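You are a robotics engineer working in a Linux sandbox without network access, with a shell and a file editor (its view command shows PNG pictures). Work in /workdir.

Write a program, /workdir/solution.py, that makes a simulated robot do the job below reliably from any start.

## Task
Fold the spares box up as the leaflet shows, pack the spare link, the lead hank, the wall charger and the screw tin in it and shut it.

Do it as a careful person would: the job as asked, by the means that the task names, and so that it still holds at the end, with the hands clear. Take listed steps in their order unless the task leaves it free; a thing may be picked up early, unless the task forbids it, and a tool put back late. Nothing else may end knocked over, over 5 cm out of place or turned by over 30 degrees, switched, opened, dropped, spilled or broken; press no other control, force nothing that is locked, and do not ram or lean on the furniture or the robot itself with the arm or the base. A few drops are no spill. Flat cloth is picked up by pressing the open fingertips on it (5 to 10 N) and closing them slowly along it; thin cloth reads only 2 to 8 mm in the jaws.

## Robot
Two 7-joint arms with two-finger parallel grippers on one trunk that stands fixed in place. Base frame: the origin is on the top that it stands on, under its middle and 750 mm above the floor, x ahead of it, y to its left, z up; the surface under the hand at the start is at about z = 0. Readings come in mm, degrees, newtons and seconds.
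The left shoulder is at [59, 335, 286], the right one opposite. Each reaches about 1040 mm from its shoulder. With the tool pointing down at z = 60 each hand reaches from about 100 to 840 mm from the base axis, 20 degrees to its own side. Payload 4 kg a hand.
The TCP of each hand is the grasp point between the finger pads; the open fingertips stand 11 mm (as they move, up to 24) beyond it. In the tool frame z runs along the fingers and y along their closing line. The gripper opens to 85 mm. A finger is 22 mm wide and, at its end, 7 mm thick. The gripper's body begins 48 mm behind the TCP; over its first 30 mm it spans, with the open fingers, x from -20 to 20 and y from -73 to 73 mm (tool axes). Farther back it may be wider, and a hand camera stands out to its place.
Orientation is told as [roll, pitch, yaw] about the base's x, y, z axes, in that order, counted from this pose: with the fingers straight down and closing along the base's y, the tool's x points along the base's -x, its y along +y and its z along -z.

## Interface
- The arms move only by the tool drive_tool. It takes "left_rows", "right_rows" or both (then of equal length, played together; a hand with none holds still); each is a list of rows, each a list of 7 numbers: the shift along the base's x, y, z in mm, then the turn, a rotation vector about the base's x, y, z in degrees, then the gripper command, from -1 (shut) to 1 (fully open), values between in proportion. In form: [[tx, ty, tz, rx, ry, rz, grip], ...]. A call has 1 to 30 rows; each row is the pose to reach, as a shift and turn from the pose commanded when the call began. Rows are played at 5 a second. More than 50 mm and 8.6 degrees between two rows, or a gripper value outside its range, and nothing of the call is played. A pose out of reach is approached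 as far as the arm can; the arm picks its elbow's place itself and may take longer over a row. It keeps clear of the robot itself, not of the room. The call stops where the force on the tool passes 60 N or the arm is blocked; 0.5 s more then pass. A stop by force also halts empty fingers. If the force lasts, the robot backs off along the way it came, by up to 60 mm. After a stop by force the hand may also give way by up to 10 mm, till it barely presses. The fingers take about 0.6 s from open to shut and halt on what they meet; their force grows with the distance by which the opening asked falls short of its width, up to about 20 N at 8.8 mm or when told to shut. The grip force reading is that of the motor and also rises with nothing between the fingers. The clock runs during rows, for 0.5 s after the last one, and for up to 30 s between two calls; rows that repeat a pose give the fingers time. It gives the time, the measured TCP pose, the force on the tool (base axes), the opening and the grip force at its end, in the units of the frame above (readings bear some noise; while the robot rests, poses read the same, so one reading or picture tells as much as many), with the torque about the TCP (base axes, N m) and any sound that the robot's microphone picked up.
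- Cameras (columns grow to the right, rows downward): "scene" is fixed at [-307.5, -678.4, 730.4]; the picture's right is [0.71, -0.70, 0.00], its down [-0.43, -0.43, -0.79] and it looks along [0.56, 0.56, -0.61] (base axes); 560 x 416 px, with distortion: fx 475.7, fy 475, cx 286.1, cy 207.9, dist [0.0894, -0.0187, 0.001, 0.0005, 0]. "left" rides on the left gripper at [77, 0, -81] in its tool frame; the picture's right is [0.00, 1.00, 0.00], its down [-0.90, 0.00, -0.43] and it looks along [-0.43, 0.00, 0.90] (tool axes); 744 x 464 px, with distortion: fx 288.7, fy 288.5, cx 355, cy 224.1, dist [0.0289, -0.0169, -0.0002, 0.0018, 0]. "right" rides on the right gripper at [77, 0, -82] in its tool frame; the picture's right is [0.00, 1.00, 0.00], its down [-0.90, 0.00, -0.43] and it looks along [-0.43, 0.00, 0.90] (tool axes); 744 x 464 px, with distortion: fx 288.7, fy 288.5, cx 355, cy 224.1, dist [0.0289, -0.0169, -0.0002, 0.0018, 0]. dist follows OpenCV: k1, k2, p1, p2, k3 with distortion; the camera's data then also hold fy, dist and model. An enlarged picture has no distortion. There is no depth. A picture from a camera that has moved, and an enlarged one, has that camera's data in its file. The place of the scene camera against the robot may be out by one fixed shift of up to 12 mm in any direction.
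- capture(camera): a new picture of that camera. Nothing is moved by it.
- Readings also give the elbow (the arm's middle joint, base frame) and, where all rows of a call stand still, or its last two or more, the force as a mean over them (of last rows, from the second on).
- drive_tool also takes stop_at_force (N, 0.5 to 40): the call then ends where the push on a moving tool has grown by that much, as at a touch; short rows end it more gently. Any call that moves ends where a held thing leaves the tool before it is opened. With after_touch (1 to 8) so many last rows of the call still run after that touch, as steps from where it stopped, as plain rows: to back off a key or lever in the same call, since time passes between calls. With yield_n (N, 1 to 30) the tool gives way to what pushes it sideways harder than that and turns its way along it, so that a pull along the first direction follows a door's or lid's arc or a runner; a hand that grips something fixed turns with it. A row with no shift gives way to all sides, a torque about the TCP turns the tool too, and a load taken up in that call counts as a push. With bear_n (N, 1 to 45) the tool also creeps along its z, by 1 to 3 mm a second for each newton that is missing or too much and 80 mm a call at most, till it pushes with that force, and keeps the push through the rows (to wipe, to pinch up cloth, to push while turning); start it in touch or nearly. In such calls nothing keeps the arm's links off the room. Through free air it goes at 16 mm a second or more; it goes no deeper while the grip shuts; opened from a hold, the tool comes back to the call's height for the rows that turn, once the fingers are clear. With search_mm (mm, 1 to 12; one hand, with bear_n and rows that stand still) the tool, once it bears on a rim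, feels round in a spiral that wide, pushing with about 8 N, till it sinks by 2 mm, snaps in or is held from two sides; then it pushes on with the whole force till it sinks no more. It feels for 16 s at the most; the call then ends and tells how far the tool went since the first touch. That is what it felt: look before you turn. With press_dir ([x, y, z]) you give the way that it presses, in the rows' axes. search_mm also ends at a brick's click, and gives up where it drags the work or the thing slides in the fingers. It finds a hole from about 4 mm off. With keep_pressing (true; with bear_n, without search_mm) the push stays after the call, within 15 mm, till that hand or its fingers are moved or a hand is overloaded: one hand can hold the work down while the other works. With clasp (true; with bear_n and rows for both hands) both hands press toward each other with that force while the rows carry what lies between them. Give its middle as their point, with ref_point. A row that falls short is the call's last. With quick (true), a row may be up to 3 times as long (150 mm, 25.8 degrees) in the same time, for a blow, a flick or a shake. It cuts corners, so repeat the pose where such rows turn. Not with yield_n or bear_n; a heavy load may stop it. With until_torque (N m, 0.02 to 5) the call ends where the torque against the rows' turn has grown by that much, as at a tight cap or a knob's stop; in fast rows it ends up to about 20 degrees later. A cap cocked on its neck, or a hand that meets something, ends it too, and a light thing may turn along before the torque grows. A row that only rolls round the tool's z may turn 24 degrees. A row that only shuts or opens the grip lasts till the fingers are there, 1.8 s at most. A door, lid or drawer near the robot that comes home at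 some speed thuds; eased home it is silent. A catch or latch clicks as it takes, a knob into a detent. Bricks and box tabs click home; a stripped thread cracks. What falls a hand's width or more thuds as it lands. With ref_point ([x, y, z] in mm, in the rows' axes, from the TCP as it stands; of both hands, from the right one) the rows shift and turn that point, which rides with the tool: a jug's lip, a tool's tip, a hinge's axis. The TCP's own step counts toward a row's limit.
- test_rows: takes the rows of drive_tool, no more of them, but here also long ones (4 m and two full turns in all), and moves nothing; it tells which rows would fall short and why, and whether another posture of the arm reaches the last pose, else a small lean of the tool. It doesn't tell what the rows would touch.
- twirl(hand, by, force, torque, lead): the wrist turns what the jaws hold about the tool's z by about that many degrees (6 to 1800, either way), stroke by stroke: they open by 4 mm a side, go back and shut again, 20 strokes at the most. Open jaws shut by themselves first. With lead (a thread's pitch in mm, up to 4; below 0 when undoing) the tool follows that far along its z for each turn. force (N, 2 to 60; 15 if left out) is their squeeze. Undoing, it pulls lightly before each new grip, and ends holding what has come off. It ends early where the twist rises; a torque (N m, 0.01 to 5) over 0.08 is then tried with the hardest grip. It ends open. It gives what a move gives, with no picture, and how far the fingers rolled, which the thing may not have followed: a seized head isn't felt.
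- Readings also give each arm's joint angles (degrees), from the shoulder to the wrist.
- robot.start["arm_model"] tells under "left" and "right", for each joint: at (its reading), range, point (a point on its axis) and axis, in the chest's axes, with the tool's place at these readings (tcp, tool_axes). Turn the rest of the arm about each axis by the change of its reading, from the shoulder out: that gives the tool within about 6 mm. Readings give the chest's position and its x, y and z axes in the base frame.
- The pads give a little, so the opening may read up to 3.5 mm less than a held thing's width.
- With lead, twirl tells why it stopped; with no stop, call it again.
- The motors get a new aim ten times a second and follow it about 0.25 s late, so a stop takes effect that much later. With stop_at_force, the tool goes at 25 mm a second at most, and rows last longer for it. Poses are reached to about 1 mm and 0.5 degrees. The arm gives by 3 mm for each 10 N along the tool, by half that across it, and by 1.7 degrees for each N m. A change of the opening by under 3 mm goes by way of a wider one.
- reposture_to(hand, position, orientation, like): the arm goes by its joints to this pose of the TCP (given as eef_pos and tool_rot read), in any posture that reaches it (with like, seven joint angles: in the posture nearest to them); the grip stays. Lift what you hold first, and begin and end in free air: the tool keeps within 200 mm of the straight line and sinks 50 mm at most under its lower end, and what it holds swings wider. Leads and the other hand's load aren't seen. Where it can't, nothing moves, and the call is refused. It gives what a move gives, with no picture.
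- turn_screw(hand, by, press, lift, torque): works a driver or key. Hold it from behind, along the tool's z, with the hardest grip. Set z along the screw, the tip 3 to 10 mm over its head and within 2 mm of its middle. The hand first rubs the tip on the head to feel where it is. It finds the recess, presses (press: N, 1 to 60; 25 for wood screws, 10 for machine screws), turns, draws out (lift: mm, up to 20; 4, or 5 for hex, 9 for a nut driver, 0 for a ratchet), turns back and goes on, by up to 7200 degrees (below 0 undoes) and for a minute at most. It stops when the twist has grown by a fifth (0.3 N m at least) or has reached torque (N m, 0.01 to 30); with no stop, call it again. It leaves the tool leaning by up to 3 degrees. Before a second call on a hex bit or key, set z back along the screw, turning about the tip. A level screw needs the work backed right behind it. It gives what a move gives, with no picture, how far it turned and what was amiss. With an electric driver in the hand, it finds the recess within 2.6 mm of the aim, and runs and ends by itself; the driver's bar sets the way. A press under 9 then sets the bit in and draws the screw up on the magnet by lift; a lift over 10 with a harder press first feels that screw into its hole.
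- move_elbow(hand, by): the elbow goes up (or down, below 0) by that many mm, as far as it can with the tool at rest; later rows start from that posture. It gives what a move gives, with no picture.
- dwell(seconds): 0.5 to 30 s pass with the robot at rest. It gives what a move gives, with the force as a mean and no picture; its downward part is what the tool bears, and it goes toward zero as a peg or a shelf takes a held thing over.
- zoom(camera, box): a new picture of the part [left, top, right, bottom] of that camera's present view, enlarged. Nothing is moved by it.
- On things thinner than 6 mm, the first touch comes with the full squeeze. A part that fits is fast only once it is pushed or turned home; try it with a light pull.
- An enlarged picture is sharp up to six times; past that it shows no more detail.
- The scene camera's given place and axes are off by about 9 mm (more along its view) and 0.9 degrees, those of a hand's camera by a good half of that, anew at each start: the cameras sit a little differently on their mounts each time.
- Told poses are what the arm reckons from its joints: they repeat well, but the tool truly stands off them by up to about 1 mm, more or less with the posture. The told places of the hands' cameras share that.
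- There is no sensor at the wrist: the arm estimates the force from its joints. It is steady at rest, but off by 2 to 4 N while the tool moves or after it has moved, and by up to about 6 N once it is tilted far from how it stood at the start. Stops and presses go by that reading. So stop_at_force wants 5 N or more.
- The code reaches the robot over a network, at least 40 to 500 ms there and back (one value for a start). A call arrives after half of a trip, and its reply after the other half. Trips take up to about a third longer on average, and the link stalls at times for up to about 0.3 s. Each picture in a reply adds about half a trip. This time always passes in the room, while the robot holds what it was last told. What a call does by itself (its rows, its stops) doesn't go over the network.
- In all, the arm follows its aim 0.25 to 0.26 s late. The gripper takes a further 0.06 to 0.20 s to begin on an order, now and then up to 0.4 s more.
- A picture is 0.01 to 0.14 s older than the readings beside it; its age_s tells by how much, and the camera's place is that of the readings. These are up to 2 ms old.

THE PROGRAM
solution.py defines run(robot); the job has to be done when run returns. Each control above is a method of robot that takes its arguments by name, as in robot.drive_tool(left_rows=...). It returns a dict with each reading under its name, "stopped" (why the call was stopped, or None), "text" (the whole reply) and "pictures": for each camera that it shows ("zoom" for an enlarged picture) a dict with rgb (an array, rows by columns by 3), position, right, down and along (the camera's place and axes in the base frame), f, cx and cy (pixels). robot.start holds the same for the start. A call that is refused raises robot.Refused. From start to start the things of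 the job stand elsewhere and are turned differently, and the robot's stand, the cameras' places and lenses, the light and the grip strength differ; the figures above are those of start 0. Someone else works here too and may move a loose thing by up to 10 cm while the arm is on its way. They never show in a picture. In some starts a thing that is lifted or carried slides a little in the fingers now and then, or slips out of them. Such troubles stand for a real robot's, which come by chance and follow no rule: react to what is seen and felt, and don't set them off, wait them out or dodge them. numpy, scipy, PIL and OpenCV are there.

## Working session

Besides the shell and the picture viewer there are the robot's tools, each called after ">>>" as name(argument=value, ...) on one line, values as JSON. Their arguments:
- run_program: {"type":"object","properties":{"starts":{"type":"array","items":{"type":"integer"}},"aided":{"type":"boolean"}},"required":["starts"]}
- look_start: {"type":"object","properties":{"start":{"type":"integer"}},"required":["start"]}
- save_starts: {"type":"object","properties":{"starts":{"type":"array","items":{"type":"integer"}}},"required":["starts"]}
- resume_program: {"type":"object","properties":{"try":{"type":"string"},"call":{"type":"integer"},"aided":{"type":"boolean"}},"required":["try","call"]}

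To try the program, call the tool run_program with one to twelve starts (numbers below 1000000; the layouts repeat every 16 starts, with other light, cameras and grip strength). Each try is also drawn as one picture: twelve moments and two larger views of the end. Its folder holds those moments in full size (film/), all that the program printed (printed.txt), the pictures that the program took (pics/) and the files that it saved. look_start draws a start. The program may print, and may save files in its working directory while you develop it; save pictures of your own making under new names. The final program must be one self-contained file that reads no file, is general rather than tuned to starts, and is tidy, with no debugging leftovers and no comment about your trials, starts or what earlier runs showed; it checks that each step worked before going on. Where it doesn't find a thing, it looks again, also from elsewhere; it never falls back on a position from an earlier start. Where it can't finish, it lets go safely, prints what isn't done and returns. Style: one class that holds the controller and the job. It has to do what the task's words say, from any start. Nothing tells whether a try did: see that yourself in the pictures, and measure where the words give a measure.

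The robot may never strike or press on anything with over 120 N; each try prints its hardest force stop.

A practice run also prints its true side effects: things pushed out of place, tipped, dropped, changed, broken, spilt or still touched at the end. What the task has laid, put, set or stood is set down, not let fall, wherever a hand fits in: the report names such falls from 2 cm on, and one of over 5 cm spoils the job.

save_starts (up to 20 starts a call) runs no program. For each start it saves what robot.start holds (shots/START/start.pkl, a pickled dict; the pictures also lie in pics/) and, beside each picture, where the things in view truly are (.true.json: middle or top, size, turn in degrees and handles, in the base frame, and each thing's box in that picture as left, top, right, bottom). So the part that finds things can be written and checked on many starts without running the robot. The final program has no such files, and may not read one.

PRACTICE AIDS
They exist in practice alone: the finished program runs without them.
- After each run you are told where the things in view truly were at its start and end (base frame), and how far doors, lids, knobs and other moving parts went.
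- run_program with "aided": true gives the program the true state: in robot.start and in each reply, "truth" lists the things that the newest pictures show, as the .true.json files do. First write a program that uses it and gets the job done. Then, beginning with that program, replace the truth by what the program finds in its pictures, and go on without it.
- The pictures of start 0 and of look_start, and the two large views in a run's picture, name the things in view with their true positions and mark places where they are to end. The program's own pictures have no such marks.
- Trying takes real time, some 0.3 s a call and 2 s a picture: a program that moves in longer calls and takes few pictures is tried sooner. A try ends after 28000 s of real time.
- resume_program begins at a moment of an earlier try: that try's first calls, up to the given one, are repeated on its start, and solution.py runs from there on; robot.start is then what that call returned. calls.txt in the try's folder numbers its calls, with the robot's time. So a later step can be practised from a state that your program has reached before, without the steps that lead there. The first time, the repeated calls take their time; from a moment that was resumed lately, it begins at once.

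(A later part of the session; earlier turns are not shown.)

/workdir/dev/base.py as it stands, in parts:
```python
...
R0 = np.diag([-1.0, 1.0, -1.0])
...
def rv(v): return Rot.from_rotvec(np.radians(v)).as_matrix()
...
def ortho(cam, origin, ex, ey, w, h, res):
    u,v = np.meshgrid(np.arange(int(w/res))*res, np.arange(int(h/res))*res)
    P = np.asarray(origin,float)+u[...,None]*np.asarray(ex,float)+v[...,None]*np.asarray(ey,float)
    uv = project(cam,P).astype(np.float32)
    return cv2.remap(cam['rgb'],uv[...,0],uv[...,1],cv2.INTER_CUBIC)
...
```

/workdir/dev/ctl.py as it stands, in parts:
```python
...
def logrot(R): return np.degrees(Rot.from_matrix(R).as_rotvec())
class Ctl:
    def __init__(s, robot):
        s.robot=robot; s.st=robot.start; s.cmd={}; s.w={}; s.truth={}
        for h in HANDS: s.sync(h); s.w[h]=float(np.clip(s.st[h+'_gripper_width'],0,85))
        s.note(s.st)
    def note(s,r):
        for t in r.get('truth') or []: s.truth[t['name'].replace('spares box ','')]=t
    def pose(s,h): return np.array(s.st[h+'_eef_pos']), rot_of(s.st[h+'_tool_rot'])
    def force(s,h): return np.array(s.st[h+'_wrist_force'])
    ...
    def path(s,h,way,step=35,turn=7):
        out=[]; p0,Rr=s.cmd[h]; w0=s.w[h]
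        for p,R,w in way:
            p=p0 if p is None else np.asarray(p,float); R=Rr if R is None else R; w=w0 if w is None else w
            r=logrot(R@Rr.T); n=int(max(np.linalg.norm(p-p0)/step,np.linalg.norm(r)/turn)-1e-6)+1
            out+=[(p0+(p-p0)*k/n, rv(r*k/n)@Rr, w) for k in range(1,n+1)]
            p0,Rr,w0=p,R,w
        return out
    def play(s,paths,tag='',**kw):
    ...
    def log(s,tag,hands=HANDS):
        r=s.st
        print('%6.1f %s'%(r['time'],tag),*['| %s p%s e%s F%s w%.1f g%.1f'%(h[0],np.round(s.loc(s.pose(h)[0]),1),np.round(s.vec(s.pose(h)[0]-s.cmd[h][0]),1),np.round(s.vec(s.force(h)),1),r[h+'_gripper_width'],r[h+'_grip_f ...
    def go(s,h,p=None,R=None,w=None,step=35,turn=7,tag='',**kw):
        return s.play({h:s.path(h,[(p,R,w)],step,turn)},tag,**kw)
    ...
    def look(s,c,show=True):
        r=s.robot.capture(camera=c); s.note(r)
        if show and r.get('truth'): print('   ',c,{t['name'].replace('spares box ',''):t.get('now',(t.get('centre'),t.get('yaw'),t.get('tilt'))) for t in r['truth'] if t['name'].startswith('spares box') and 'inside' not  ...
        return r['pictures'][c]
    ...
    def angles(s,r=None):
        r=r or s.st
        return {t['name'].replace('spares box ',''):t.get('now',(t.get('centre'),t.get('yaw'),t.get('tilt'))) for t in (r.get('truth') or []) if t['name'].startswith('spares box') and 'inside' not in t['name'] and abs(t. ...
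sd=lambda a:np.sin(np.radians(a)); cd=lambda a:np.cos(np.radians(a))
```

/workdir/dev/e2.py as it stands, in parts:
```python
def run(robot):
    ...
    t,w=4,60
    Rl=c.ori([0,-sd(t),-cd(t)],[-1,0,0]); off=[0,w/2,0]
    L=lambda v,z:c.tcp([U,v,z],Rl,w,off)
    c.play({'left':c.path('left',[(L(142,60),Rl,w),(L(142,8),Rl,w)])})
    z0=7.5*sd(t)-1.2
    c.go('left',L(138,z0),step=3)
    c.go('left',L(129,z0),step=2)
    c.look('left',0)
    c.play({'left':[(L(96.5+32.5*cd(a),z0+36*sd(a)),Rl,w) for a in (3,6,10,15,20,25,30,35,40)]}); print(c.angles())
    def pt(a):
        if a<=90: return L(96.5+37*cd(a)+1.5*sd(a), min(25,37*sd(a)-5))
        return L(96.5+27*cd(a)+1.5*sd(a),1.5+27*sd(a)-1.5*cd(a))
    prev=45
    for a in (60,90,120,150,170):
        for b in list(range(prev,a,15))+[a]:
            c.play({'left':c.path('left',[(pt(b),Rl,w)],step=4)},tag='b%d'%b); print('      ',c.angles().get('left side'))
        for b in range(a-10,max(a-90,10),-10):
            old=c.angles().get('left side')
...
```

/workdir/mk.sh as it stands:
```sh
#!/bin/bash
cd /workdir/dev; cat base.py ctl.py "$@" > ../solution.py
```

>>> run_program(starts=[9], aided=true)

```text
start 9: the program ran to its end; ended at 99 s after 36 calls; force stops 0; side effects: spares is still touched; picture: runs/010_start9/film.png
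truly, at the start (base frame, mm): spares box middle [200.0, -16.0, 2.0], turned -96.0 degrees; spare link middle [132.0, 222.0, 8.0], turned 3.0 degrees; spares box inside top [201.0, -16.0, 3.0], turned -96.0 degrees; lead hank middle [270.0, 171.0, 11.0], turned -3.0 degrees; wall charger middle [55.0, -198.0, 11.0], turned -120.0 degrees; screw tin middle [130.0, -263.0, 9.0], turned -68.0 degrees; box leaflet middle [368.0, -372.0, 133.0], turned -87.0 degrees; spares box right lid wing middle [357.0, -139.0, 2.0], turned to 0.0 degrees (shut 90.0, open 0.0); spares box left lid wing middle [379.0, 72.0, 2.0], turned to 0.0 degrees (shut 90.0, open 0.0); spares box left back ear middle [296.0, 90.0, 2.0], turned to 0.0 degrees (shut 90.0, open 0.0); spares box right back ear middle [272.0, -140.0, 2.0], turned to 0.0 degrees (shut 90.0, open 0.0); spares box lid flap middle [441.0, -41.0, 2.0], turned to 0.0 degrees (shut 90.0, open 0.0); spares box lid middle [365.0, -33.0, 2.0], turned to -0.0 degrees (shut 90.0, open 0.0); spares box back wall middle [285.0, -25.0, 2.0], turned to -0.0 degrees (shut 90.0, open 0.0); spares box left side middle [212.0, 99.0, 2.0], turned to 0.0 degrees (shut 90.0, open 0.0); spares box right side middle [188.0, -131.0, 2.0], turned to 0.0 degrees (shut 90.0, open 0.0)
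truly, at the end (base frame, mm): spares box middle [200.0, -16.0, 2.0], turned -96.0 degrees; spare link middle [132.0, 222.0, 8.0], turned 3.0 degrees; spares box inside top [201.0, -16.0, 3.0], turned -96.0 degrees; lead hank middle [270.0, 171.0, 11.0], turned -3.0 degrees; wall charger middle [55.0, -198.0, 11.0], turned -120.0 degrees; screw tin middle [130.0, -263.0, 9.0], turned -68.0 degrees; spares box right side middle [188.0, -131.0, 2.0], turned to 0.3 degrees (shut 90.0, open 0.0); spares box right back ear middle [273.0, -139.0, 2.0], turned to 0.7 degrees (shut 90.0, open 0.0); spares box back wall middle [285.0, -25.0, 2.0], turned to 0.3 degrees (shut 90.0, open 0.0); spares box left back ear middle [296.0, 90.0, 4.0], turned to 0.1 degrees (shut 90.0, open 0.0); spares box left side middle [211.0, 99.0, 4.0], turned to 6.4 degrees (shut 90.0, open 0.0); spares box lid middle [365.0, -33.0, 2.0], turned to -0.1 degrees (shut 90.0, open 0.0); spares box right lid wing middle [357.0, -138.0, 2.0], turned to -0.0 degrees (shut 90.0, open 0.0); spares box right front ear middle [102.0, -122.0, 2.0], turned to -0.0 degrees (shut 90.0, open 0.0); spares box left lid wing middle [378.0, 72.0, 2.0], turned to -0.0 degrees (shut 90.0, open 0.0); spares box front wall middle [114.0, -7.0, 2.0], turned to -0.0 degrees (shut 90.0, open 0.0)
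truly, parts that move: spares box right lid wing turns from 90 (shut) to 0 (open) degrees: 0 at the start, 0 to 0 on the way, -0 at the end; spares box left lid wing turns from 90 (shut) to 0 (open) degrees: 0 at the start, 0 to 0 on the way, -0 at the end; spares box left back ear turns from 90 (shut) to 0 (open) degrees: 0 at the start, 0 to 0.1 on the way, 0.1 at the end; spares box right back ear turns from 90 (shut) to 0 (open) degrees: 0 at the start, 0 to 0.7 on the way, 0.7 at the end; spares box lid flap turns from 90 (shut) to 0 (open) degrees: 0 at the start, 0 to 0 on the way, 0 at the end; spares box lid turns from 90 (shut) to 0 (open) degrees: -0 at the start, -0.1 to -0 on the way, -0.1 at the end; spares box back wall turns from 90 (shut) to 0 (open) degrees: -0 at the start, -0 to 0.3 on the way, 0.3 at the end; spares box left side turns from 90 (shut) to 0 (open) degrees: 0 at the start, 0 to 6.4 on the way, 6.4 at the end
 {'spares box': ([199.0, -16.0, 2.0], -96.0, 0), 'left side': 6.3}
  24.1 b50 | l p[49.5 92.3 43.8] e[-0.5 -0.5 -0.6] F[-0.2 -0.4  0.1] w60.5 g0.0 
       6.3
  25.4 b65 | l p[49.9 84.2 45.4] e[-0.1 -0.7 -0.6] F[-0.3  1.8 -0.7] w60.5 g0.1 
       6.3
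  26.8 b80 | l p[49.7 75.6 45.8] e[-0.3 -0.2 -0.2] F[-0.1  1.3  0.5] w60.5 g0.1 
       6.3
  27.9 b90 | l p[50.1 69.  45.9] e[ 0.1 -0.4 -0.1] F[-0.4  1.3  0.4] w60.5 g0.0 
       6.3
  29.0 back80 | l p[50.4 75.5 46. ] e[ 0.4 -0.3 -0. ] F[-0.6 -1.8  1. ] w60.5 g0.0 
       6.3
dwell {'spares box': ([200.0, -16.0, 2.0], -96.0, 0), 'left side': 6.3}
  35.7 b80 | l p[50.3 75.4 46. ] e[ 0.3 -0.4 -0. ] F[-0.5 -1.5  1. ] w60.5 g0.1 
       6.3
  37.0 b95 | l p[49.9 66.3 49. ] e[-0.1 -0.8 -0.5] F[-0.1  0.4 -0.2] w60.5 g0.0 
       6.3
  38.1 b110 | l p[49.7 59.7 48.3] e[-0.3 -0.3 -0.1] F[-0.6  1.4  0.4] w60.5 g0.0 
       6.3
  39.3 b120 | l p[50.  55.  46.3] e[ 0.  -0.7 -0.3] F[-1.3  1.1  0.2] w60.5 g0.0 
       6.3
  40.4 back110 | l p[49.8 59.5 47.8] e[-0.2 -0.5 -0.6] F[-0.7 -0.5  0.1] w60.5 g0.0 
       6.3
dwell {'spares box': ([200.0, -16.0, 2.0], -96.0, 0), 'left side': 6.3}
  47.1 b110 | l p[49.8 59.5 47.6] e[-0.2 -0.5 -0.8] F[-0.6 -0.6  0.4] w60.5 g0.0 
       6.3
  48.2 b125 | l p[50.2 53.2 44.8] e[ 0.2 -0.4 -0.7] F[-0.8  0.2  0.7] w60.5 g0.0 
       6.3
  49.4 b140 | l p[49.7 48.2 41.1] e[-0.3 -0.   0.1] F[-0.5 -0.3  1.1] w60.5 g0.1 
       6.3
  50.5 b150 | l p[50.2 46.4 37.2] e[ 0.2  1.1 -0.1] F[-0.9  2.5  2.6] w60.5 g0.1 
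       6.3
  51.8 back140 | l p[49.8 47.7 40.9] e[-0.2 -0.5 -0.1] F[-0.4  0.2 -0.3] w60.5 g0.0 
       6.3
dwell {'spares box': ([200.0, -16.0, 2.0], -96.0, 0), 'left side': 6.3}
  58.4 b140 | l p[49.8 47.6 41. ] e[-0.2 -0.6 -0. ] F[-0.6 -0.2 -0.4] w60.5 g0.0 
       6.3
  59.6 b155 | l p[50.2 46.  35.6] e[0.2 1.9 0.3] F[-0.7  6.3  4.3] w60.0 g0.0 
       6.3
  60.7 b170 | l p[50.2 45.2 30.8] e[0.2 3.6 2.1] F[-0.5  9.3  6.9] w60.5 g0.0 
       6.3
  61.8 back160 | l p[49.9 45.8 31.6] e[-0.1  2.7 -1.6] F[ 0.4  5.5 -0.7] w60.0 g0.0 
       6.3
dwell {'spares box': ([200.0, -16.0, 2.0], -96.0, 0), 'right back ear': 0.7, 'left side': 6.3}
dwell {'spares box': ([200.0, -16.0, 2.0], -96.0, 0), 'right back ear': 0.7, 'left side': 6.4}
    left {'spares box': ([200.0, -16.0, 2.0], -96.0, 0), 'right side': 0.3, 'right back ear': 0.7, 'back wall': 0.3, 'left back ear': 0.1, 'left side': 6.4, 'lid': -0.1, 'right lid wing': -0.0, 'left lid wing': -0.0, 'front wall': -0.0, 'left front ear': -0.0}
```

```bash
cd /workdir; cat runs/010_start9/printed.txt | awk '{printf "%s", $0; if (NR>0) print ""}' | sed -e ':a;N;$!ba;s/\n       / -> /g' | sed 's/w[0-9.]* g//' | cut -c1-200
```

```text
   3.0  | r p[ 38.7 -75.   39.7] e[-1.3  0.   0.6] F[ 0.2 -1.5  0.9] 32.1 
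   4.8  | r p[ 39.7 -75.3  26.5] e[-0.3 -0.3  9.4] F[-0.9 -3.6 29.3] 30.0 
   7.9  | l p[ 49.8 113.   28.9] e[-0.2 -0.4 -0.1] F[ 0.5  0.4 -0.2] 0.2 
   9.4  | l p[ 50.4 109.4  20.3] e[ 0.4 -0.  -0. ] F[1.  1.5 3.8] 0.9 
  11.2  | l p[ 49.7 105.1  20. ] e[-0.3  4.7 -0.3] F[1.7 8.9 3. ] 3.9 
  14.0  | l p[50.5 92.2 43.3] e[ 0.5 -0.6 -0.2] F[-0.4 -0.  -1.2] 0.0 
{'spares box': ([199.0, -16.0, 2.0], -96.0, 0), 'left side': 6.3}
  15.0 b45 | l p[49.5 94.4 42. ] e[-0.5 -0.7 -0.2] F[-0.2 -0.4 -0.7] 0.0  -> 6.3
  16.3 b60 | l p[49.7 87.1 45.5] e[-0.3 -0.6 -0.5] F[ 0.3  1.4 -0.3] 0.0  -> 6.3
  17.5 back50 | l p[49.5 92.6 43.7] e[-0.5 -0.2 -0.7] F[-0.  -0.5  0.3] 0.1  -> 6.3
dwell {'spares box': ([199.0, -16.0, 2.0], -96.0, 0), 'left side': 6.3}
  24.1 b50 | l p[49.5 92.3 43.8] e[-0.5 -0.5 -0.6] F[-0.2 -0.4  0.1] 0.0  -> 6.3
  25.4 b65 | l p[49.9 84.2 45.4] e[-0.1 -0.7 -0.6] F[-0.3  1.8 -0.7] 0.1  -> 6.3
  26.8 b80 | l p[49.7 75.6 45.8] e[-0.3 -0.2 -0.2] F[-0.1  1.3  0.5] 0.1  -> 6.3
  27.9 b90 | l p[50.1 69.  45.9] e[ 0.1 -0.4 -0.1] F[-0.4  1.3  0.4] 0.0  -> 6.3
  29.0 back80 | l p[50.4 75.5 46. ] e[ 0.4 -0.3 -0. ] F[-0.6 -1.8  1. ] 0.0  -> 6.3
dwell {'spares box': ([200.0, -16.0, 2.0], -96.0, 0), 'left side': 6.3}
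  35.7 b80 | l p[50.3 75.4 46. ] e[ 0.3 -0.4 -0. ] F[-0.5 -1.5  1. ] 0.1  -> 6.3
  37.0 b95 | l p[49.9 66.3 49. ] e[-0.1 -0.8 -0.5] F[-0.1  0.4 -0.2] 0.0  -> 6.3
  38.1 b110 | l p[49.7 59.7 48.3] e[-0.3 -0.3 -0.1] F[-0.6  1.4  0.4] 0.0  -> 6.3
  39.3 b120 | l p[50.  55.  46.3] e[ 0.  -0.7 -0.3] F[-1.3  1.1  0.2] 0.0  -> 6.3
  40.4 back110 | l p[49.8 59.5 47.8] e[-0.2 -0.5 -0.6] F[-0.7 -0.5  0.1] 0.0  -> 6.3
dwell {'spares box': ([200.0, -16.0, 2.0], -96.0, 0), 'left side': 6.3}
  47.1 b110 | l p[49.8 59.5 47.6] e[-0.2 -0.5 -0.8] F[-0.6 -0.6  0.4] 0.0  -> 6.3
  48.2 b125 | l p[50.2 53.2 44.8] e[ 0.2 -0.4 -0.7] F[-0.8  0.2  0.7] 0.0  -> 6.3
  49.4 b140 | l p[49.7 48.2 41.1] e[-0.3 -0.   0.1] F[-0.5 -0.3  1.1] 0.1  -> 6.3
  50.5 b150 | l p[50.2 46.4 37.2] e[ 0.2  1.1 -0.1] F[-0.9  2.5  2.6] 0.1  -> 6.3
  51.8 back140 | l p[49.8 47.7 40.9] e[-0.2 -0.5 -0.1] F[-0.4  0.2 -0.3] 0.0  -> 6.3
dwell {'spares box': ([200.0, -16.0, 2.0], -96.0, 0), 'left side': 6.3}
  58.4 b140 | l p[49.8 47.6 41. ] e[-0.2 -0.6 -0. ] F[-0.6 -0.2 -0.4] 0.0  -> 6.3
  59.6 b155 | l p[50.2 46.  35.6] e[0.2 1.9 0.3] F[-0.7  6.3  4.3] 0.0  -> 6.3
  60.7 b170 | l p[50.2 45.2 30.8] e[0.2 3.6 2.1] F[-0.5  9.3  6.9] 0.0  -> 6.3
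  61.8 back160 | l p[49.9 45.8 31.6] e[-0.1  2.7 -1.6] F[ 0.4  5.5 -0.7] 0.0  -> 6.3
dwell {'spares box': ([200.0, -16.0, 2.0], -96.0, 0), 'right back ear': 0.7, 'left side': 6.3}
dwell {'spares box': ([200.0, -16.0, 2.0], -96.0, 0), 'right back ear': 0.7, 'left side': 6.4}
    left {'spares box': ([200.0, -16.0, 2.0], -96.0, 0), 'right side': 0.3, 'right back ear': 0.7, 'back wall': 0.3, 'left back ear': 0.1, 'left side': 6.4, 'lid': -0.1, 'right lid wing': -0.0, 'left 
```

```bash
cd /workdir; python3 - <<'EOF'
s=open('dev/e2.py').read()
s=s.replace("""    c.play({'left':[(L(96.5+32.5*cd(a),z0+36*sd(a)),Rl,w) for a in (3,6,10,15,20,25,30,35,40)]}); print(c.angles())
""","""    c.play({'left':[(L(96.5+31*cd(a),z0+36*sd(a)),Rl,w) for a in (3,6,10,15,20,25)]}); print(c.angles())
    c.play({'left':c.path('left',[(L(140,14),Rl,w),(L(140,1),Rl,w)],step=5)}); print(c.angles())
    for a in (5,10,20,30,40):
        c.play({'left':c.path('left',[(L(96.5+34*cd(a),max(1,36*sd(a)-5)),Rl,w)],step=3)},tag='a%d'%a); print('      ',c.angles().get('left side'))
""")
s=s.replace("U=50","U=40").replace("U-10","U")
open('dev/e2.py','w').write(s)
s=open('dev/ctl.py').read()
s=s.replace("class Ctl:","""_LOG=[]
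def print(*a):
    import builtins
    with open('log.txt','a') as f: builtins.print(*a,file=f)
class Ctl:""")
open('dev/ctl.py','w').write(s)
EOF
./mk.sh e2.py
cat > lg.sh <<'EOF'
#!/bin/bash
d=$(ls -d /workdir/runs/* | tail -1); f=$(find $d -name log.txt | head -1); cat $f | sed -e ':a;N;$!ba;s/\n       / -> /g' | cut -c1-${1:-220}
EOF
chmod +x lg.sh
```

```text
(no output)
```

>>> run_program(starts=[9], aided=true)

```text
start 9: the program ran to its end; ended at 136 s after 67 calls; force stops 0; side effects: spares is still touched; spares left side is still touched; picture: runs/011_start9/film.png
truly, at the start (base frame, mm): spares box middle [200.0, -16.0, 2.0], turned -96.0 degrees; spare link middle [132.0, 222.0, 8.0], turned 3.0 degrees; spares box inside top [201.0, -16.0, 3.0], turned -96.0 degrees; lead hank middle [270.0, 171.0, 11.0], turned -3.0 degrees; wall charger middle [55.0, -198.0, 11.0], turned -120.0 degrees; screw tin middle [130.0, -263.0, 9.0], turned -68.0 degrees; box leaflet middle [368.0, -372.0, 133.0], turned -87.0 degrees; spares box right lid wing middle [357.0, -139.0, 2.0], turned to 0.0 degrees (shut 90.0, open 0.0); spares box left lid wing middle [379.0, 72.0, 2.0], turned to 0.0 degrees (shut 90.0, open 0.0); spares box left back ear middle [296.0, 90.0, 2.0], turned to 0.0 degrees (shut 90.0, open 0.0); spares box right back ear middle [272.0, -140.0, 2.0], turned to 0.0 degrees (shut 90.0, open 0.0); spares box lid flap middle [441.0, -41.0, 2.0], turned to 0.0 degrees (shut 90.0, open 0.0); spares box lid middle [365.0, -33.0, 2.0], turned to -0.0 degrees (shut 90.0, open 0.0); spares box back wall middle [285.0, -25.0, 2.0], turned to -0.0 degrees (shut 90.0, open 0.0); spares box left side middle [212.0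, 99.0, 2.0], turned to 0.0 degrees (shut 90.0, open 0.0); spares box right side middle [188.0, -131.0, 2.0], turned to 0.0 degrees (shut 90.0, open 0.0)
truly, at the end (base frame, mm): spares box middle [200.0, -17.0, 1.0], turned -96.0 degrees; spare link middle [132.0, 222.0, 8.0], turned 3.0 degrees; spares box inside top [201.0, -17.0, 3.0], turned -96.0 degrees; lead hank middle [270.0, 171.0, 11.0], turned -3.0 degrees; wall charger middle [55.0, -198.0, 11.0], turned -120.0 degrees; screw tin middle [130.0, -263.0, 9.0], turned -68.0 degrees; spares box left side middle [208.0, 63.0, 12.0], turned to 145.6 degrees (shut 90.0, open 0.0); spares box left back ear middle [290.0, 61.0, 20.0], turned to -27.4 degrees (shut 90.0, open 0.0); spares box right side middle [188.0, -132.0, 2.0], turned to 0.3 degrees (shut 90.0, open 0.0); spares box right back ear middle [273.0, -140.0, 2.0], turned to 0.6 degrees (shut 90.0, open 0.0); spares box back wall middle [285.0, -26.0, 2.0], turned to 0.3 degrees (shut 90.0, open 0.0); spares box left front ear middle [125.0, 78.0, 21.0], turned to -27.4 degrees (shut 90.0, open 0.0); spares box right lid wing middle [357.0, -139.0, 2.0], turned to -0.0 degrees (shut 90.0, open 0.0); spares box right front ear middle [102.0, -123.0, 2.0], turned to -0.0 degrees (shut 90.0, open 0.0); spares box lid middle [365.0, -34.0, 2.0], turned to -0.2 degrees (shut 90.0, open 0.0); spares box front wall middle [114.0, -8.0, 2.0], turned to -0.0 degrees (shut 90.0, open 0.0)
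truly, parts that move: spares box right lid wing turns from 90 (shut) to 0 (open) degrees: 0 at the start, 0 to 0 on the way, -0 at the end; spares box left lid wing turns from 90 (shut) to 0 (open) degrees: 0 at the start, 0 to 0 on the way, -0 at the end; spares box left back ear turns from 90 (shut) to 0 (open) degrees: 0 at the start, -27.4 to 0.1 on the way, -27.4 at the end; spares box right back ear turns from 90 (shut) to 0 (open) degrees: 0 at the start, 0 to 0.6 on the way, 0.6 at the end; spares box lid flap turns from 90 (shut) to 0 (open) degrees: 0 at the start, 0 to 0 on the way, 0 at the end; spares box lid turns from 90 (shut) to 0 (open) degrees: -0 at the start, -0.2 to -0 on the way, -0.2 at the end; spares box back wall turns from 90 (shut) to 0 (open) degrees: -0 at the start, -0 to 0.3 on the way, 0.3 at the end; spares box left side turns from 90 (shut) to 0 (open) degrees: 0 at the start, 0 to 145.6 on the way, 145.6 at the end
```

```bash
cd /workdir; ls runs/011*; ./lg.sh
```

```text
calls.txt
film
film.png
log.txt
pics
printed.txt
solution.py
   3.2  | r p[ 38.7 -74.8  39.5] e[-1.3  0.2  0.4] F[ 0.3 -0.8 -0.1] w0.0 g32.0 
   4.9  | r p[ 39.7 -74.7  26.5] e[-0.3  0.3  9.4] F[-1.3 -4.  28.7] w0.0 g30.0 
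   7.9  | l p[ 39.1 113.   29.1] e[-0.9 -0.4  0.1] F[0.8 0.9 0.4] w60.5 g0.2 
   9.4  | l p[ 40.2 109.   20.4] e[ 0.2 -0.4  0.1] F[0.2 1.5 3.4] w60.5 g0.8 
  11.1  | l p[ 39.4 105.   20. ] e[-0.6  4.6 -0.3] F[1.3 9.4 2.9] w61.6 g4.2 
  13.4  | l p[ 38.8 101.8  33.7] e[-1.2  5.8 -1.9] F[ 0.4 10.3 -2.2] w61.6 g5.0 
{'spares box': ([199.0, -16.0, 2.0], -96.0, 0), 'left side': 21.2}
  15.5  | l p[ 39.9 111.1  21.4] e[-0.1 -0.3 -0.6] F[-0.2  0.9  0.3] w60.5 g0.2 
{'spares box': ([199.0, -16.0, 2.0], -96.0, 0), 'left side': 4.8}
  17.1 a5 | l p[ 39.8 105.1  21.4] e[-0.2  3.4 -0.6] F[0.6 8.5 0.7] w61.1 g3.5  -> 4.9
  18.0 a10 | l p[ 39.8 105.   21.8] e[-0.2  3.7 -0.5] F[-1.2  9.1 -0.3] w61.1 g3.2  -> 5.5
  19.3 a20 | l p[ 39.9 104.1  26.6] e[-0.1  4.3 -1.7] F[ 0.6  9.6 -2.5] w61.1 g3.8  -> 13.1
  20.7 a30 | l p[ 39.8 102.2  32.5] e[-0.2  4.9 -1.5] F[ 1.1 10.2 -3.4] w61.6 g4.6  -> 22.3
  22.0 a40 | l p[39.8 99.2 38.1] e[-0.2  5.3 -1.1] F[ 0.8 10.5 -1.4] w61.6 g5.1  -> 32.0
  22.9 b45 | l p[39.8 98.1 40.6] e[-0.2  3.  -1.6] F[ 0.   7.5 -2.4] w61.1 g3.7  -> 35.8
  24.3 b60 | l p[39.6 92.7 46. ] e[-0.4  5.1 -0. ] F[ 1.4 11.2  2.5] w62.1 g5.3  -> 47.5
  25.4 back50 | l p[39.4 94.9 44.5] e[-0.6  2.1  0.1] F[0.2 5.8 0.5] w61.1 g2.6  -> 43.5
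  26.6 back40 | l p[39.5 99.4 39.4] e[-0.5  2.2 -0.4] F[0.4 3.8 1.2] w60.8 g2.1  -> 33.6
  27.7 back30 | l p[ 39.5 102.   34.2] e[-0.5  1.3 -0.3] F[0.1 3.1 2.2] w60.8 g2.1  -> 24.4
  28.8 back20 | l p[ 39.4 104.   28.7] e[-0.6  0.8  0. ] F[-0.8  2.7  2.9] w60.8 g1.6  -> 15.6
dwell {'spares box': ([199.0, -17.0, 1.0], -96.0, 0), 'left side': 15.3}
  35.5 b20 | l p[ 39.5 104.   28.4] e[-0.5  0.8 -0.3] F[-0.5  3.   3.3] w60.8 g1.9  -> 15.3
  36.8 b35 | l p[ 39.7 100.8  36.8] e[-0.3  1.7 -0.4] F[ 0.6  4.2 -1. ] w60.8 g2.1  -> 28.8
  38.1 b50 | l p[39.5 95.6 44.3] e[-0.5  2.7 -0.1] F[ 1.   6.3 -0.6] w61.1 g3.1  -> 42.5
  39.5 b65 | l p[39.5 91.4 46.7] e[-0.5  6.5  0.7] F[ 1.3 12.2  4.9] w62.1 g6.9  -> 49.7
  40.8 b80 | l p[39.8 83.8 50.7] e[-0.2  8.   4.7] F[ 0.7 16.  16.5] w63.2 g10.9  -> 62.9
  41.9 b90 | l p[39.4 71.2 45.8] e[-0.6  1.8 -0.2] F[-0.2  5.1  2.7] w60.8 g2.0  -> 84.7
  43.0 back80 | l p[39.3 76.  45.2] e[-0.7  0.2 -0.8] F[-1.5  1.3 -0.4] w60.5 g1.1  -> 78.0
  44.2 back70 | l p[39.9 81.6 46. ] e[-0.1 -0.3 -0. ] F[-0.5 -0.2 -0.5] w60.5 g0.1  -> 69.2
  45.3 back60 | l p[39.8 87.3 45.4] e[-0.2 -0.4 -0.6] F[-0.7 -0.4 -0.4] w60.5 g0.0  -> 59.9
  46.4 back50 | l p[39.3 92.2 44. ] e[-0.7 -0.6 -0.4] F[-0.3 -0.6  0.9] w60.5 g0.4  -> 51.3
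  47.5 back40 | l p[40.  96.7 38.9] e[ 0.  -0.5 -0.9] F[-0.3 -0.9  0.9] w60.5 g0.0  -> 41.7
  48.7 back30 | l p[ 39.9 100.3  34.4] e[-0.1 -0.4 -0.1] F[-0.2 -0.6  0.5] w60.5 g0.2  -> 41.7
dwell {'spares box': ([199.0, -17.0, 2.0], -96.0, 0), 'left side': 41.7}
  55.3 b30 | l p[ 39.9 100.2  34.5] e[-0.1 -0.5 -0. ] F[-0.3 -0.1  0.2] w60.5 g0.1  -> 41.7
  56.6 b45 | l p[39.5 95.6 42.2] e[-0.5  0.4  0. ] F[-0.4  1.4 -0.7] w60.5 g0.7  -> 44.7
  58.0 b60 | l p[39.8 88.9 45.7] e[-0.2  1.2 -0.3] F[-0.1  4.2  1.5] w60.8 g1.8  -> 57.3
  59.3 b75 | l p[39.9 80.1 46.1] e[-0.1  1.2  0.1] F[-0.9  4.5  1.7] w60.8 g1.7  -> 71.4
  60.6 b90 | l p[39.9 71.1 45.8] e[-0.1  1.7 -0.2] F[-1.   4.7  1.9] w60.8 g2.1  -> 85.2
  61.7 b105 | l p[39.8 64.8 47.2] e[-0.2  2.5 -1.8] F[ 0.1  6.3 -2.4] w60.8 g2.0  -> 98.6
  62.9 b120 | l p[39.8 58.4 45.8] e[-0.2  2.7 -0.8] F[-0.2  6.5  0.6] w60.8 g2.4  -> 112.1
  64.0 back110 | l p[39.8 61.  47.8] e[-0.2  0.9 -0.6] F[-0.3  3.2  0.2] w60.8 g1.5  -> 105.9
  65.1 back100 | l p[39.7 65.2 48.6] e[-0.3  0.5 -0.8] F[-1.4  1.4 -0.3] w60.8 g0.6  -> 97.7
  66.3 back90 | l p[40.1 69.9 46. ] e[ 0.1  0.5 -0. ] F[0.1 0.8 2.4] w60.8 g1.1  -> 88.8
  67.4 back80 | l p[39.6 75.6 45.5] e[-0.4 -0.2 -0.5] F[-0.5 -1.   0.2] w60.5 g0.4  -> 79.1
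  68.5 back70 | l p[39.8 82.  45.6] e[-0.2  0.1 -0.4] F[ 0.  -1.1  1. ] w60.5 g0.2  -> 69.2
  69.7 back60 | l p[40.4 87.7 45.6] e[ 0.4  0.  -0.4] F[-0.8 -0.5  0.7] w60.5 g0.3  -> 60.2
  70.8 back50 | l p[39.7 92.3 44.1] e[-0.3 -0.6 -0.3] F[ 0.3 -0.1  1.8] w60.5 g0.1  -> 57.3
  71.9 back40 | l p[39.4 97.4 39.6] e[-0.6  0.2 -0.2] F[-0.   0.3  1.3] w60.5 g0.1  -> 57.3
dwell {'spares box': ([199.0, -16.0, 2.0], -96.0, 0), 'left side': 57.3}
  78.6 b40 | l p[39.7 97.2 39.8] e[-0.3 -0.   0. ] F[-0.1  0.5  1.3] w60.5 g0.1  -> 57.3
  79.9 b55 | l p[39.9 90.4 46.3] e[-0.1  0.   0.3] F[ 0.5 -0.1 -0.2] w60.5 g0.2  -> 57.3
  81.2 b70 | l p[39.9 81.5 45.9] e[-0.1 -0.4 -0.1] F[0.5 3.2 0.2] w60.5 g0.6  -> 69.6
  82.6 b85 | l p[39.8 73.2 46.1] e[-0.2  0.5  0.1] F[-0.8  3.7  0.4] w60.5 g0.9  -> 83.0
  83.9 b100 | l p[39.6 65.2 48.3] e[-0.4  0.5 -1.1] F[-0.7  4.6 -1.6] w60.8 g1.1  -> 98.1
  85.0 b115 | l p[39.8 59.2 47.3] e[-0.2  1.3 -0.3] F[-0.3  5.7  0.4] w60.8 g1.8  -> 109.5
  86.2 b130 | l p[40.  53.  44.4] e[-0.   1.3  0.2] F[-1.5  5.3  2.9] w60.8 g1.9  -> 123.3
  87.3 b145 | l p[39.8 48.1 40.6] e[-0.2  1.5  1.4] F[-1.2  5.5  7.2] w61.1 g3.3  -> 135.5
  88.2 b150 | l p[39.7 47.7 40.2] e[-0.3  2.5  2.9] F[-1.5  7.7  9.5] w61.1 g3.6  -> 137.0
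  89.3 back140 | l p[39.7 48.6 41.1] e[-0.3  0.4  0.1] F[-0.1  3.7  2.6] w60.8 g1.9  -> 135.2
dwell {'spares box': ([199.0, -16.0, 2.0], -96.0, 0), 'left side': 135.1, 'left back ear': -2.8, 'left front ear': -2.8}
  96.0 b140 | l p[39.7 48.6 41.3] e[-0.3  0.4  0.3] F[-0.2  3.3  2.3] w60.8 g1.6  -> 135.1
  97.2 b155 | l p[39.9 47.1 39.9] e[-0.1  3.1  4.6] F[-1.4  9.9 13.5] w61.1 g3.5  -> 138.3
  98.3 b170 | l p[39.7 47.6 36.3] e[-0.3  6.   7.6] F[-1.9 13.8 22.3] w62.4 g7.2  -> 144.1
  99.4 back160 | l p[39.8 47.  36.4] e[-0.2  4.   3.2] F[-1.5  9.4 11.8] w61.1 g2.3  -> 145.6
dwell {'spares box': ([199.0, -17.0, 1.0], -96.0, 0), 'left side': 145.6, 'left back ear': -27.3, 'left front ear': -27.3}
dwell {'spares box': ([200.0, -17.0, 1.0], -96.0, 0), 'left side': 145.6, 'left back ear': -27.4, 'left front ear': -27.4}
    left {'spares box': ([200.0, -17.0, 1.0], -96.0, 0), 'left side': 145.6, 'left back ear': -27.4, 'right side': 0.3, 'right back ear': 0.6, 'back wall': 0.3, 'left front ear': -27.4, 'right lid wing': -0.0, 'lid': -0.
```

```bash
cd /workdir; cat > /tmp/t.py <<'EOF'
import sys; sys.path.insert(0,'dev')
from base import *
from PIL import Image, ImageDraw
out=Image.new('RGB',(4*450,4*400))
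for s in range(16):
    d=pickle.load(open(f'shots/{s}/start.pkl','rb'))
    o=[550,450,0]
    im=ortho(d['pictures']['scene'],o,[0,-1,0],[-1,0,0],900,800,2)
    for h in ('left','right'):
        c=dict(d['pictures'][h]); c['rgb']=c['rgb'][:262]
        a=ortho(c,o,[0,-1,0],[-1,0,0],900,800,2); m=a.sum(2)>0
        m=cv2.erode(m.astype(np.uint8),np.ones((5,5)))>0
        if h=='left': m[:,225:]=0
        else: m[:,:225]=0
        im[m]=a[m]
    im=Image.fromarray(im); D=ImageDraw.Draw(im)
    for x in range(-200,551,100): D.line([(0,(550-x)/2),(450,(550-x)/2)],fill=(255,0,0)); D.text((2,(550-x)/2),str(x),fill=(255,255,0))
    for y in range(-400,451,200): D.line([((450-y)/2,0),((450-y)/2,400)],fill=(255,0,0))
    D.text((200,2),f'start {s}',fill=(0,0,255))
    out.paste(im,((s%4)*450,(s//4)*400))
out.save('/tmp/a.png')
EOF
python3 /tmp/t.py
```

```text
(no output)
```

View /tmp/a.png

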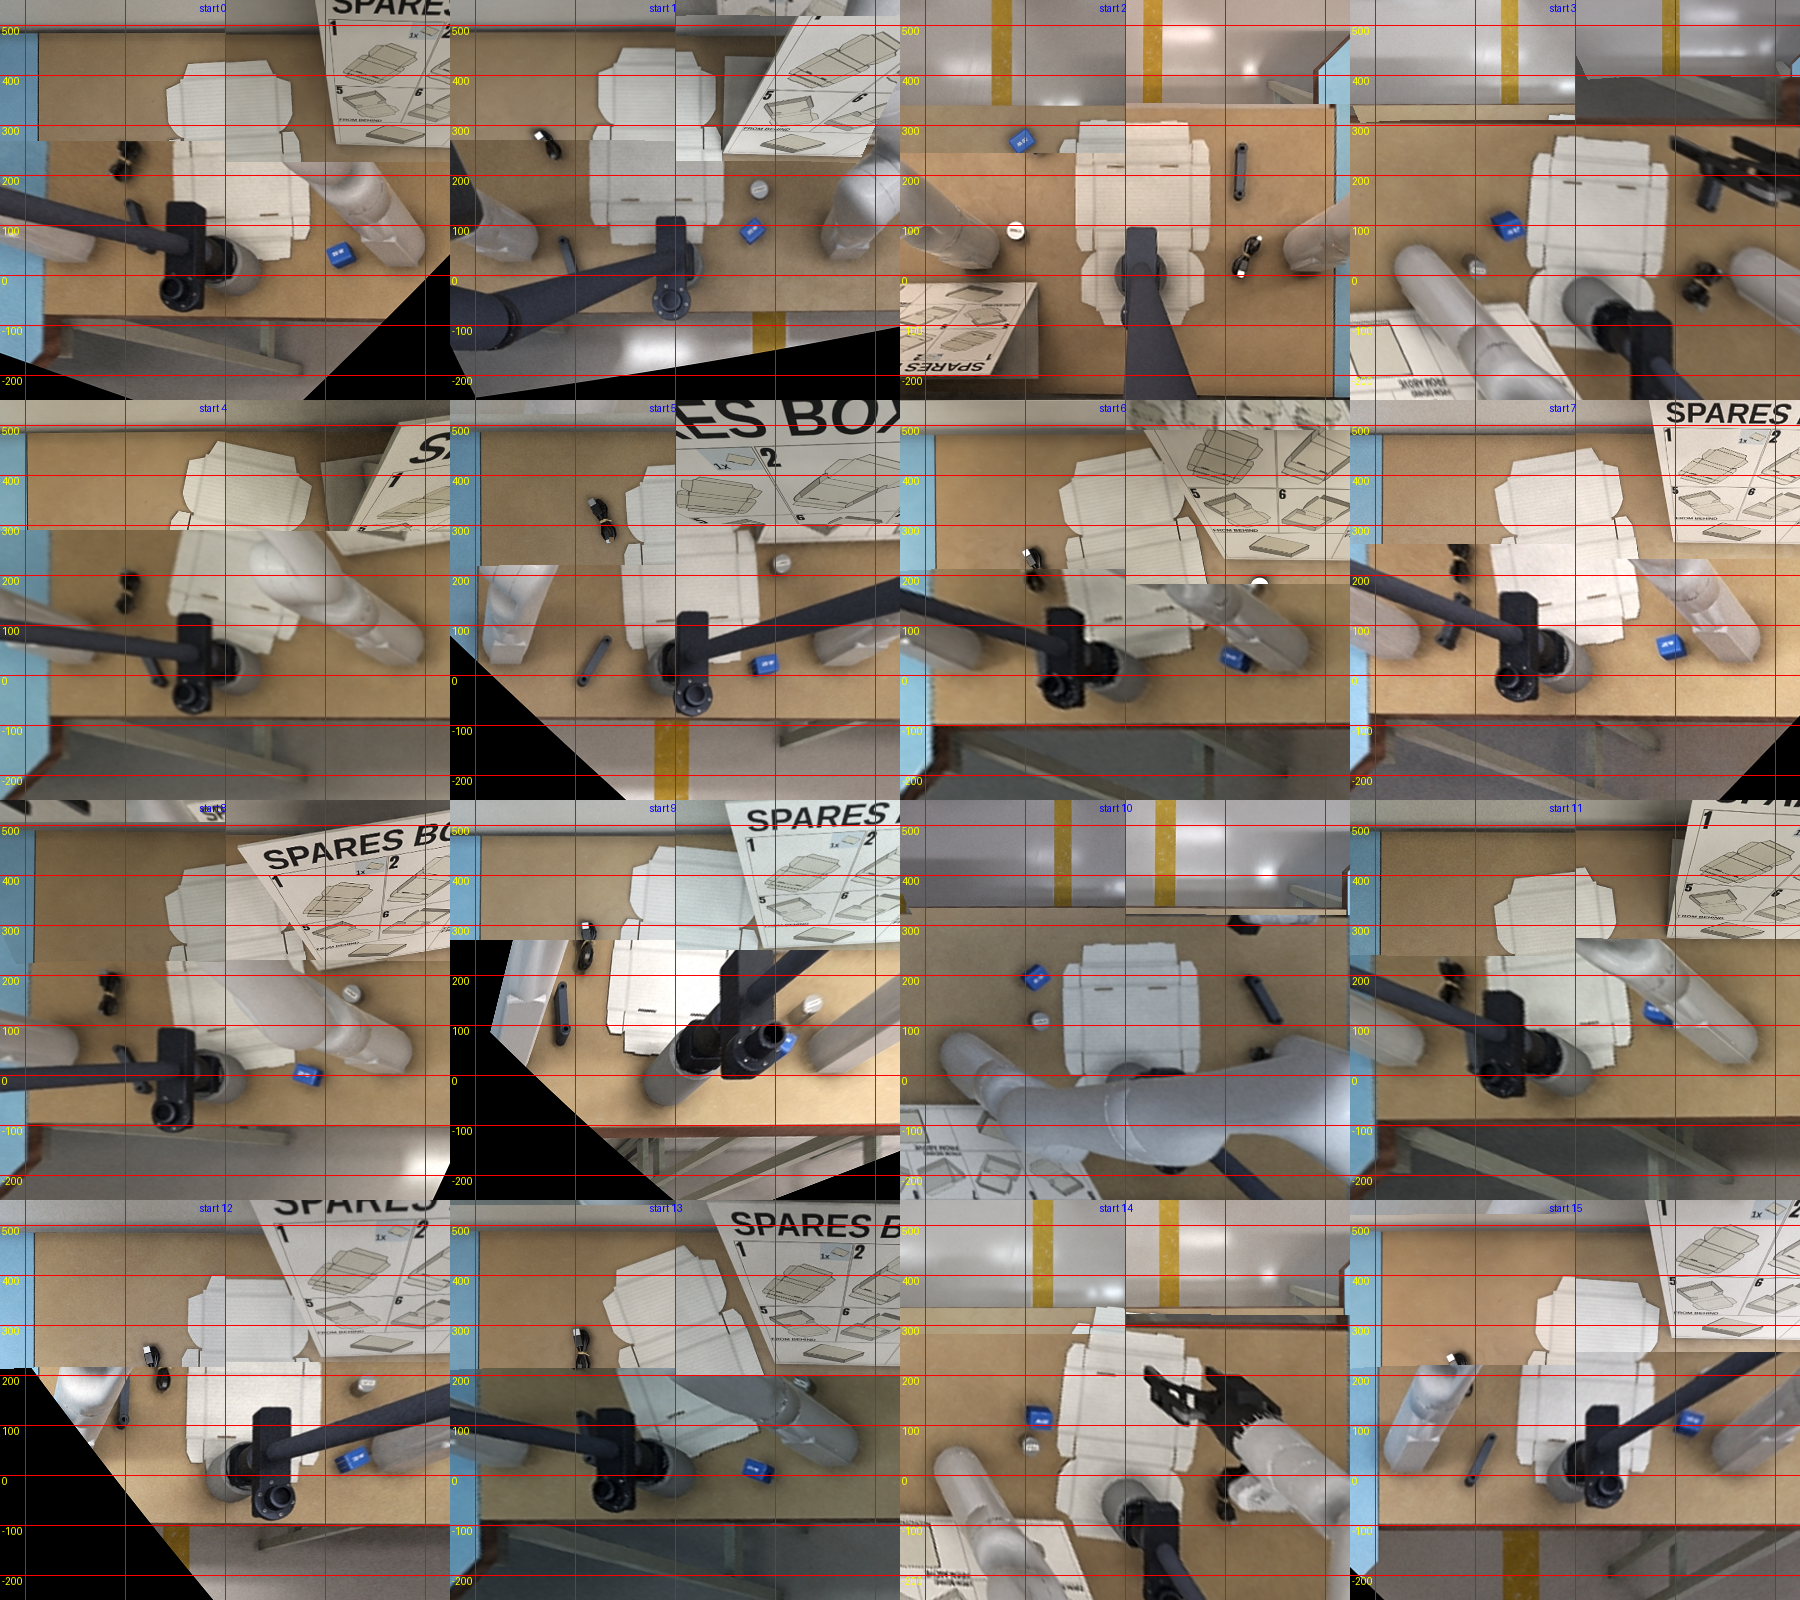

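```bash
cd /workdir; cat > /tmp/t.py <<'EOF'
import sys; sys.path.insert(0,'dev')
from base import *
from scipy.optimize import least_squares
obs=[]
for s in range(16):
    T={}
    for c in ['scene','left','right']:
        for t in json.load(open(f'shots/{s}/pics/000_{c}.true.json'))['things']: T[t['name']]=t
    for n,t in T.items():
        if n.startswith('spares box'):
            n=n[11:]
            if 'centre' in t: obs.append((s,n+':c',t['centre'][:2]))
            if 'pivot' in t: obs.append((s,n+':p',t['pivot'][:2]))
            if 'handles' in t: obs.append((s,n+':h',t['handles'][0][:2]))
    obs.append((s,'yaw',T['spares box']['yaw']+90))
names=sorted({o[1] for o in obs}-{'yaw',':c'})
def res(x):
    r=[]
    for s,n,p in obs:
        X,Y,a=x[3*s:3*s+3]
        if n=='yaw': r.append(np.degrees(a)-p); continue
        q=np.zeros(2) if n==':c' else x[48+2*names.index(n):][:2]
        r+=[X+np.cos(a)*q[0]-np.sin(a)*q[1]-p[0],Y+np.sin(a)*q[0]+np.cos(a)*q[1]-p[1]]
    return r
x=np.zeros(48+2*len(names))
for s,n,p in obs:
    if n=='yaw': x[3*s+2]=np.radians(p)
    if n==':c': x[3*s:3*s+2]=p
r=least_squares(res,x); print(np.std(r.fun))
for i,n in enumerate(names): print(n,np.round(r.x[48+2*i:][:2],2))
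P={s:[r.x[3*s],r.x[3*s+1],np.degrees(r.x[3*s+2])] for s in range(16)}
json.dump(P,open('dev/true_pose.json','w')); json.dump({n:list(r.x[48+2*i:][:2]) for i,n in enumerate(names)},open('dev/true_local.json','w'))
EOF
python3 /tmp/t.py
```

```text
0.25853937571941427
back wall:c [85.73 -0.14]
back wall:p [66.5  -0.23]
front wall:c [-86.04   0.3 ]
front wall:p [-6.676e+01 -3.000e-02]
inner wall:c [-1.3013e+02  9.0000e-02]
inner wall:h [-140.9     0.25]
inner wall:p [-111.09    0.48]
left back ear:c [ 85.02 114.95]
left back ear:h [101.   107.11]
left back ear:p [ 63.58 115.96]
left front ear:c [-86.3  115.61]
left front ear:h [-103.87  107.54]
left front ear:p [-62.81 116.21]
left lid wing:c [169.09 105.51]
left lid wing:h [177.07 113.38]
left lid wing:p [166.62  91.48]
left side:c [  0.22 115.61]
left side:p [ 0.19 96.36]
lid flap:c [242.37  -0.79]
lid flap:h [249.58  -0.64]
lid flap:p [227.55  -0.69]
lid:c [166.28  -0.45]
lid:p [104.46  -0.24]
right back ear:c [  84.61 -115.67]
right back ear:h [ 100.3  -111.56]
right back ear:p [  62.93 -116.36]
right front ear:c [ -86.93 -115.33]
right front ear:h [-104.56 -111.26]
right front ear:p [ -63.59 -116.24]
right lid wing:c [ 168.55 -106.55]
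right lid wing:h [ 176.6  -114.59]
right lid wing:p [165.98 -92.58]
right side:c [  -0.25 -115.64]
right side:p [ -0.2  -96.52]
wall top:c [-108.07    0.33]
wall top:p [-104.56    0.21]
```

```bash
cd /workdir; cat >> dev/ctl.py <<'EOF'
def true_frame(s):
    s.note(s.st)
    L={'spares box':(0,0),'back wall':(66.6,0),'front wall':(-66.6,0),'left side':(0,96.45),'right side':(0,-96.45)}
    for n,q,par in (('lid',(104.5,0),['back wall']),('lid flap',(227.5,0),['back wall','lid']),('left lid wing',(166.3,92),['back wall','lid']),('right lid wing',(166.3,-92),['back wall','lid'])):
        if all(k in s.truth and abs(s.truth[k]['now'])<2 for k in par): L[n]=q
    now={t['name'].replace('spares box ','') for t in s.st['truth']}
    ks=[k for k in L if k in now]
    A=np.array([L[k] for k in ks],float); P=np.array([s.truth[k].get('pivot',s.truth[k]['centre'])[:2] for k in ks])
    a=np.angle((((P-P.mean(0))@[1,1j])*np.conj((A-A.mean(0))@[1,1j])).sum())
    s.B=rv([0,0,np.degrees(a)]); s.O=np.append(P.mean(0)-s.B[:2,:2]@A.mean(0),0)
    print('frame',s.O,round(np.degrees(a),2),len(ks))
Ctl.true_frame=true_frame
EOF
cat > dev/e3.py <<'EOF'
def run(robot):
    c=Ctl(robot); c.look('scene',0); c.true_frame()
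    R=R0; w=85
    c.go('right',c.pose('right')[0]+[0,0,60])
    o=c.O+[40,0,0]
    c.play({'left':c.path('left',[(o+[0,0,150],R,w),(o+[0,0,20],R,w)])})
    c.go('left',o+[0,0,14-3],step=3)
    for k in range(1,5):
        c.go('left',o+[15*k,0,14-3],step=5); c.true_frame()
    for k in range(1,4):
        c.go('left',None,rv([0,0,5*k])@R0,turn=2); c.true_frame()
    c.go('left',o+[60,0,100])
    print(c.angles())
EOF
./mk.sh e3.py
```

```text
(no output)
```

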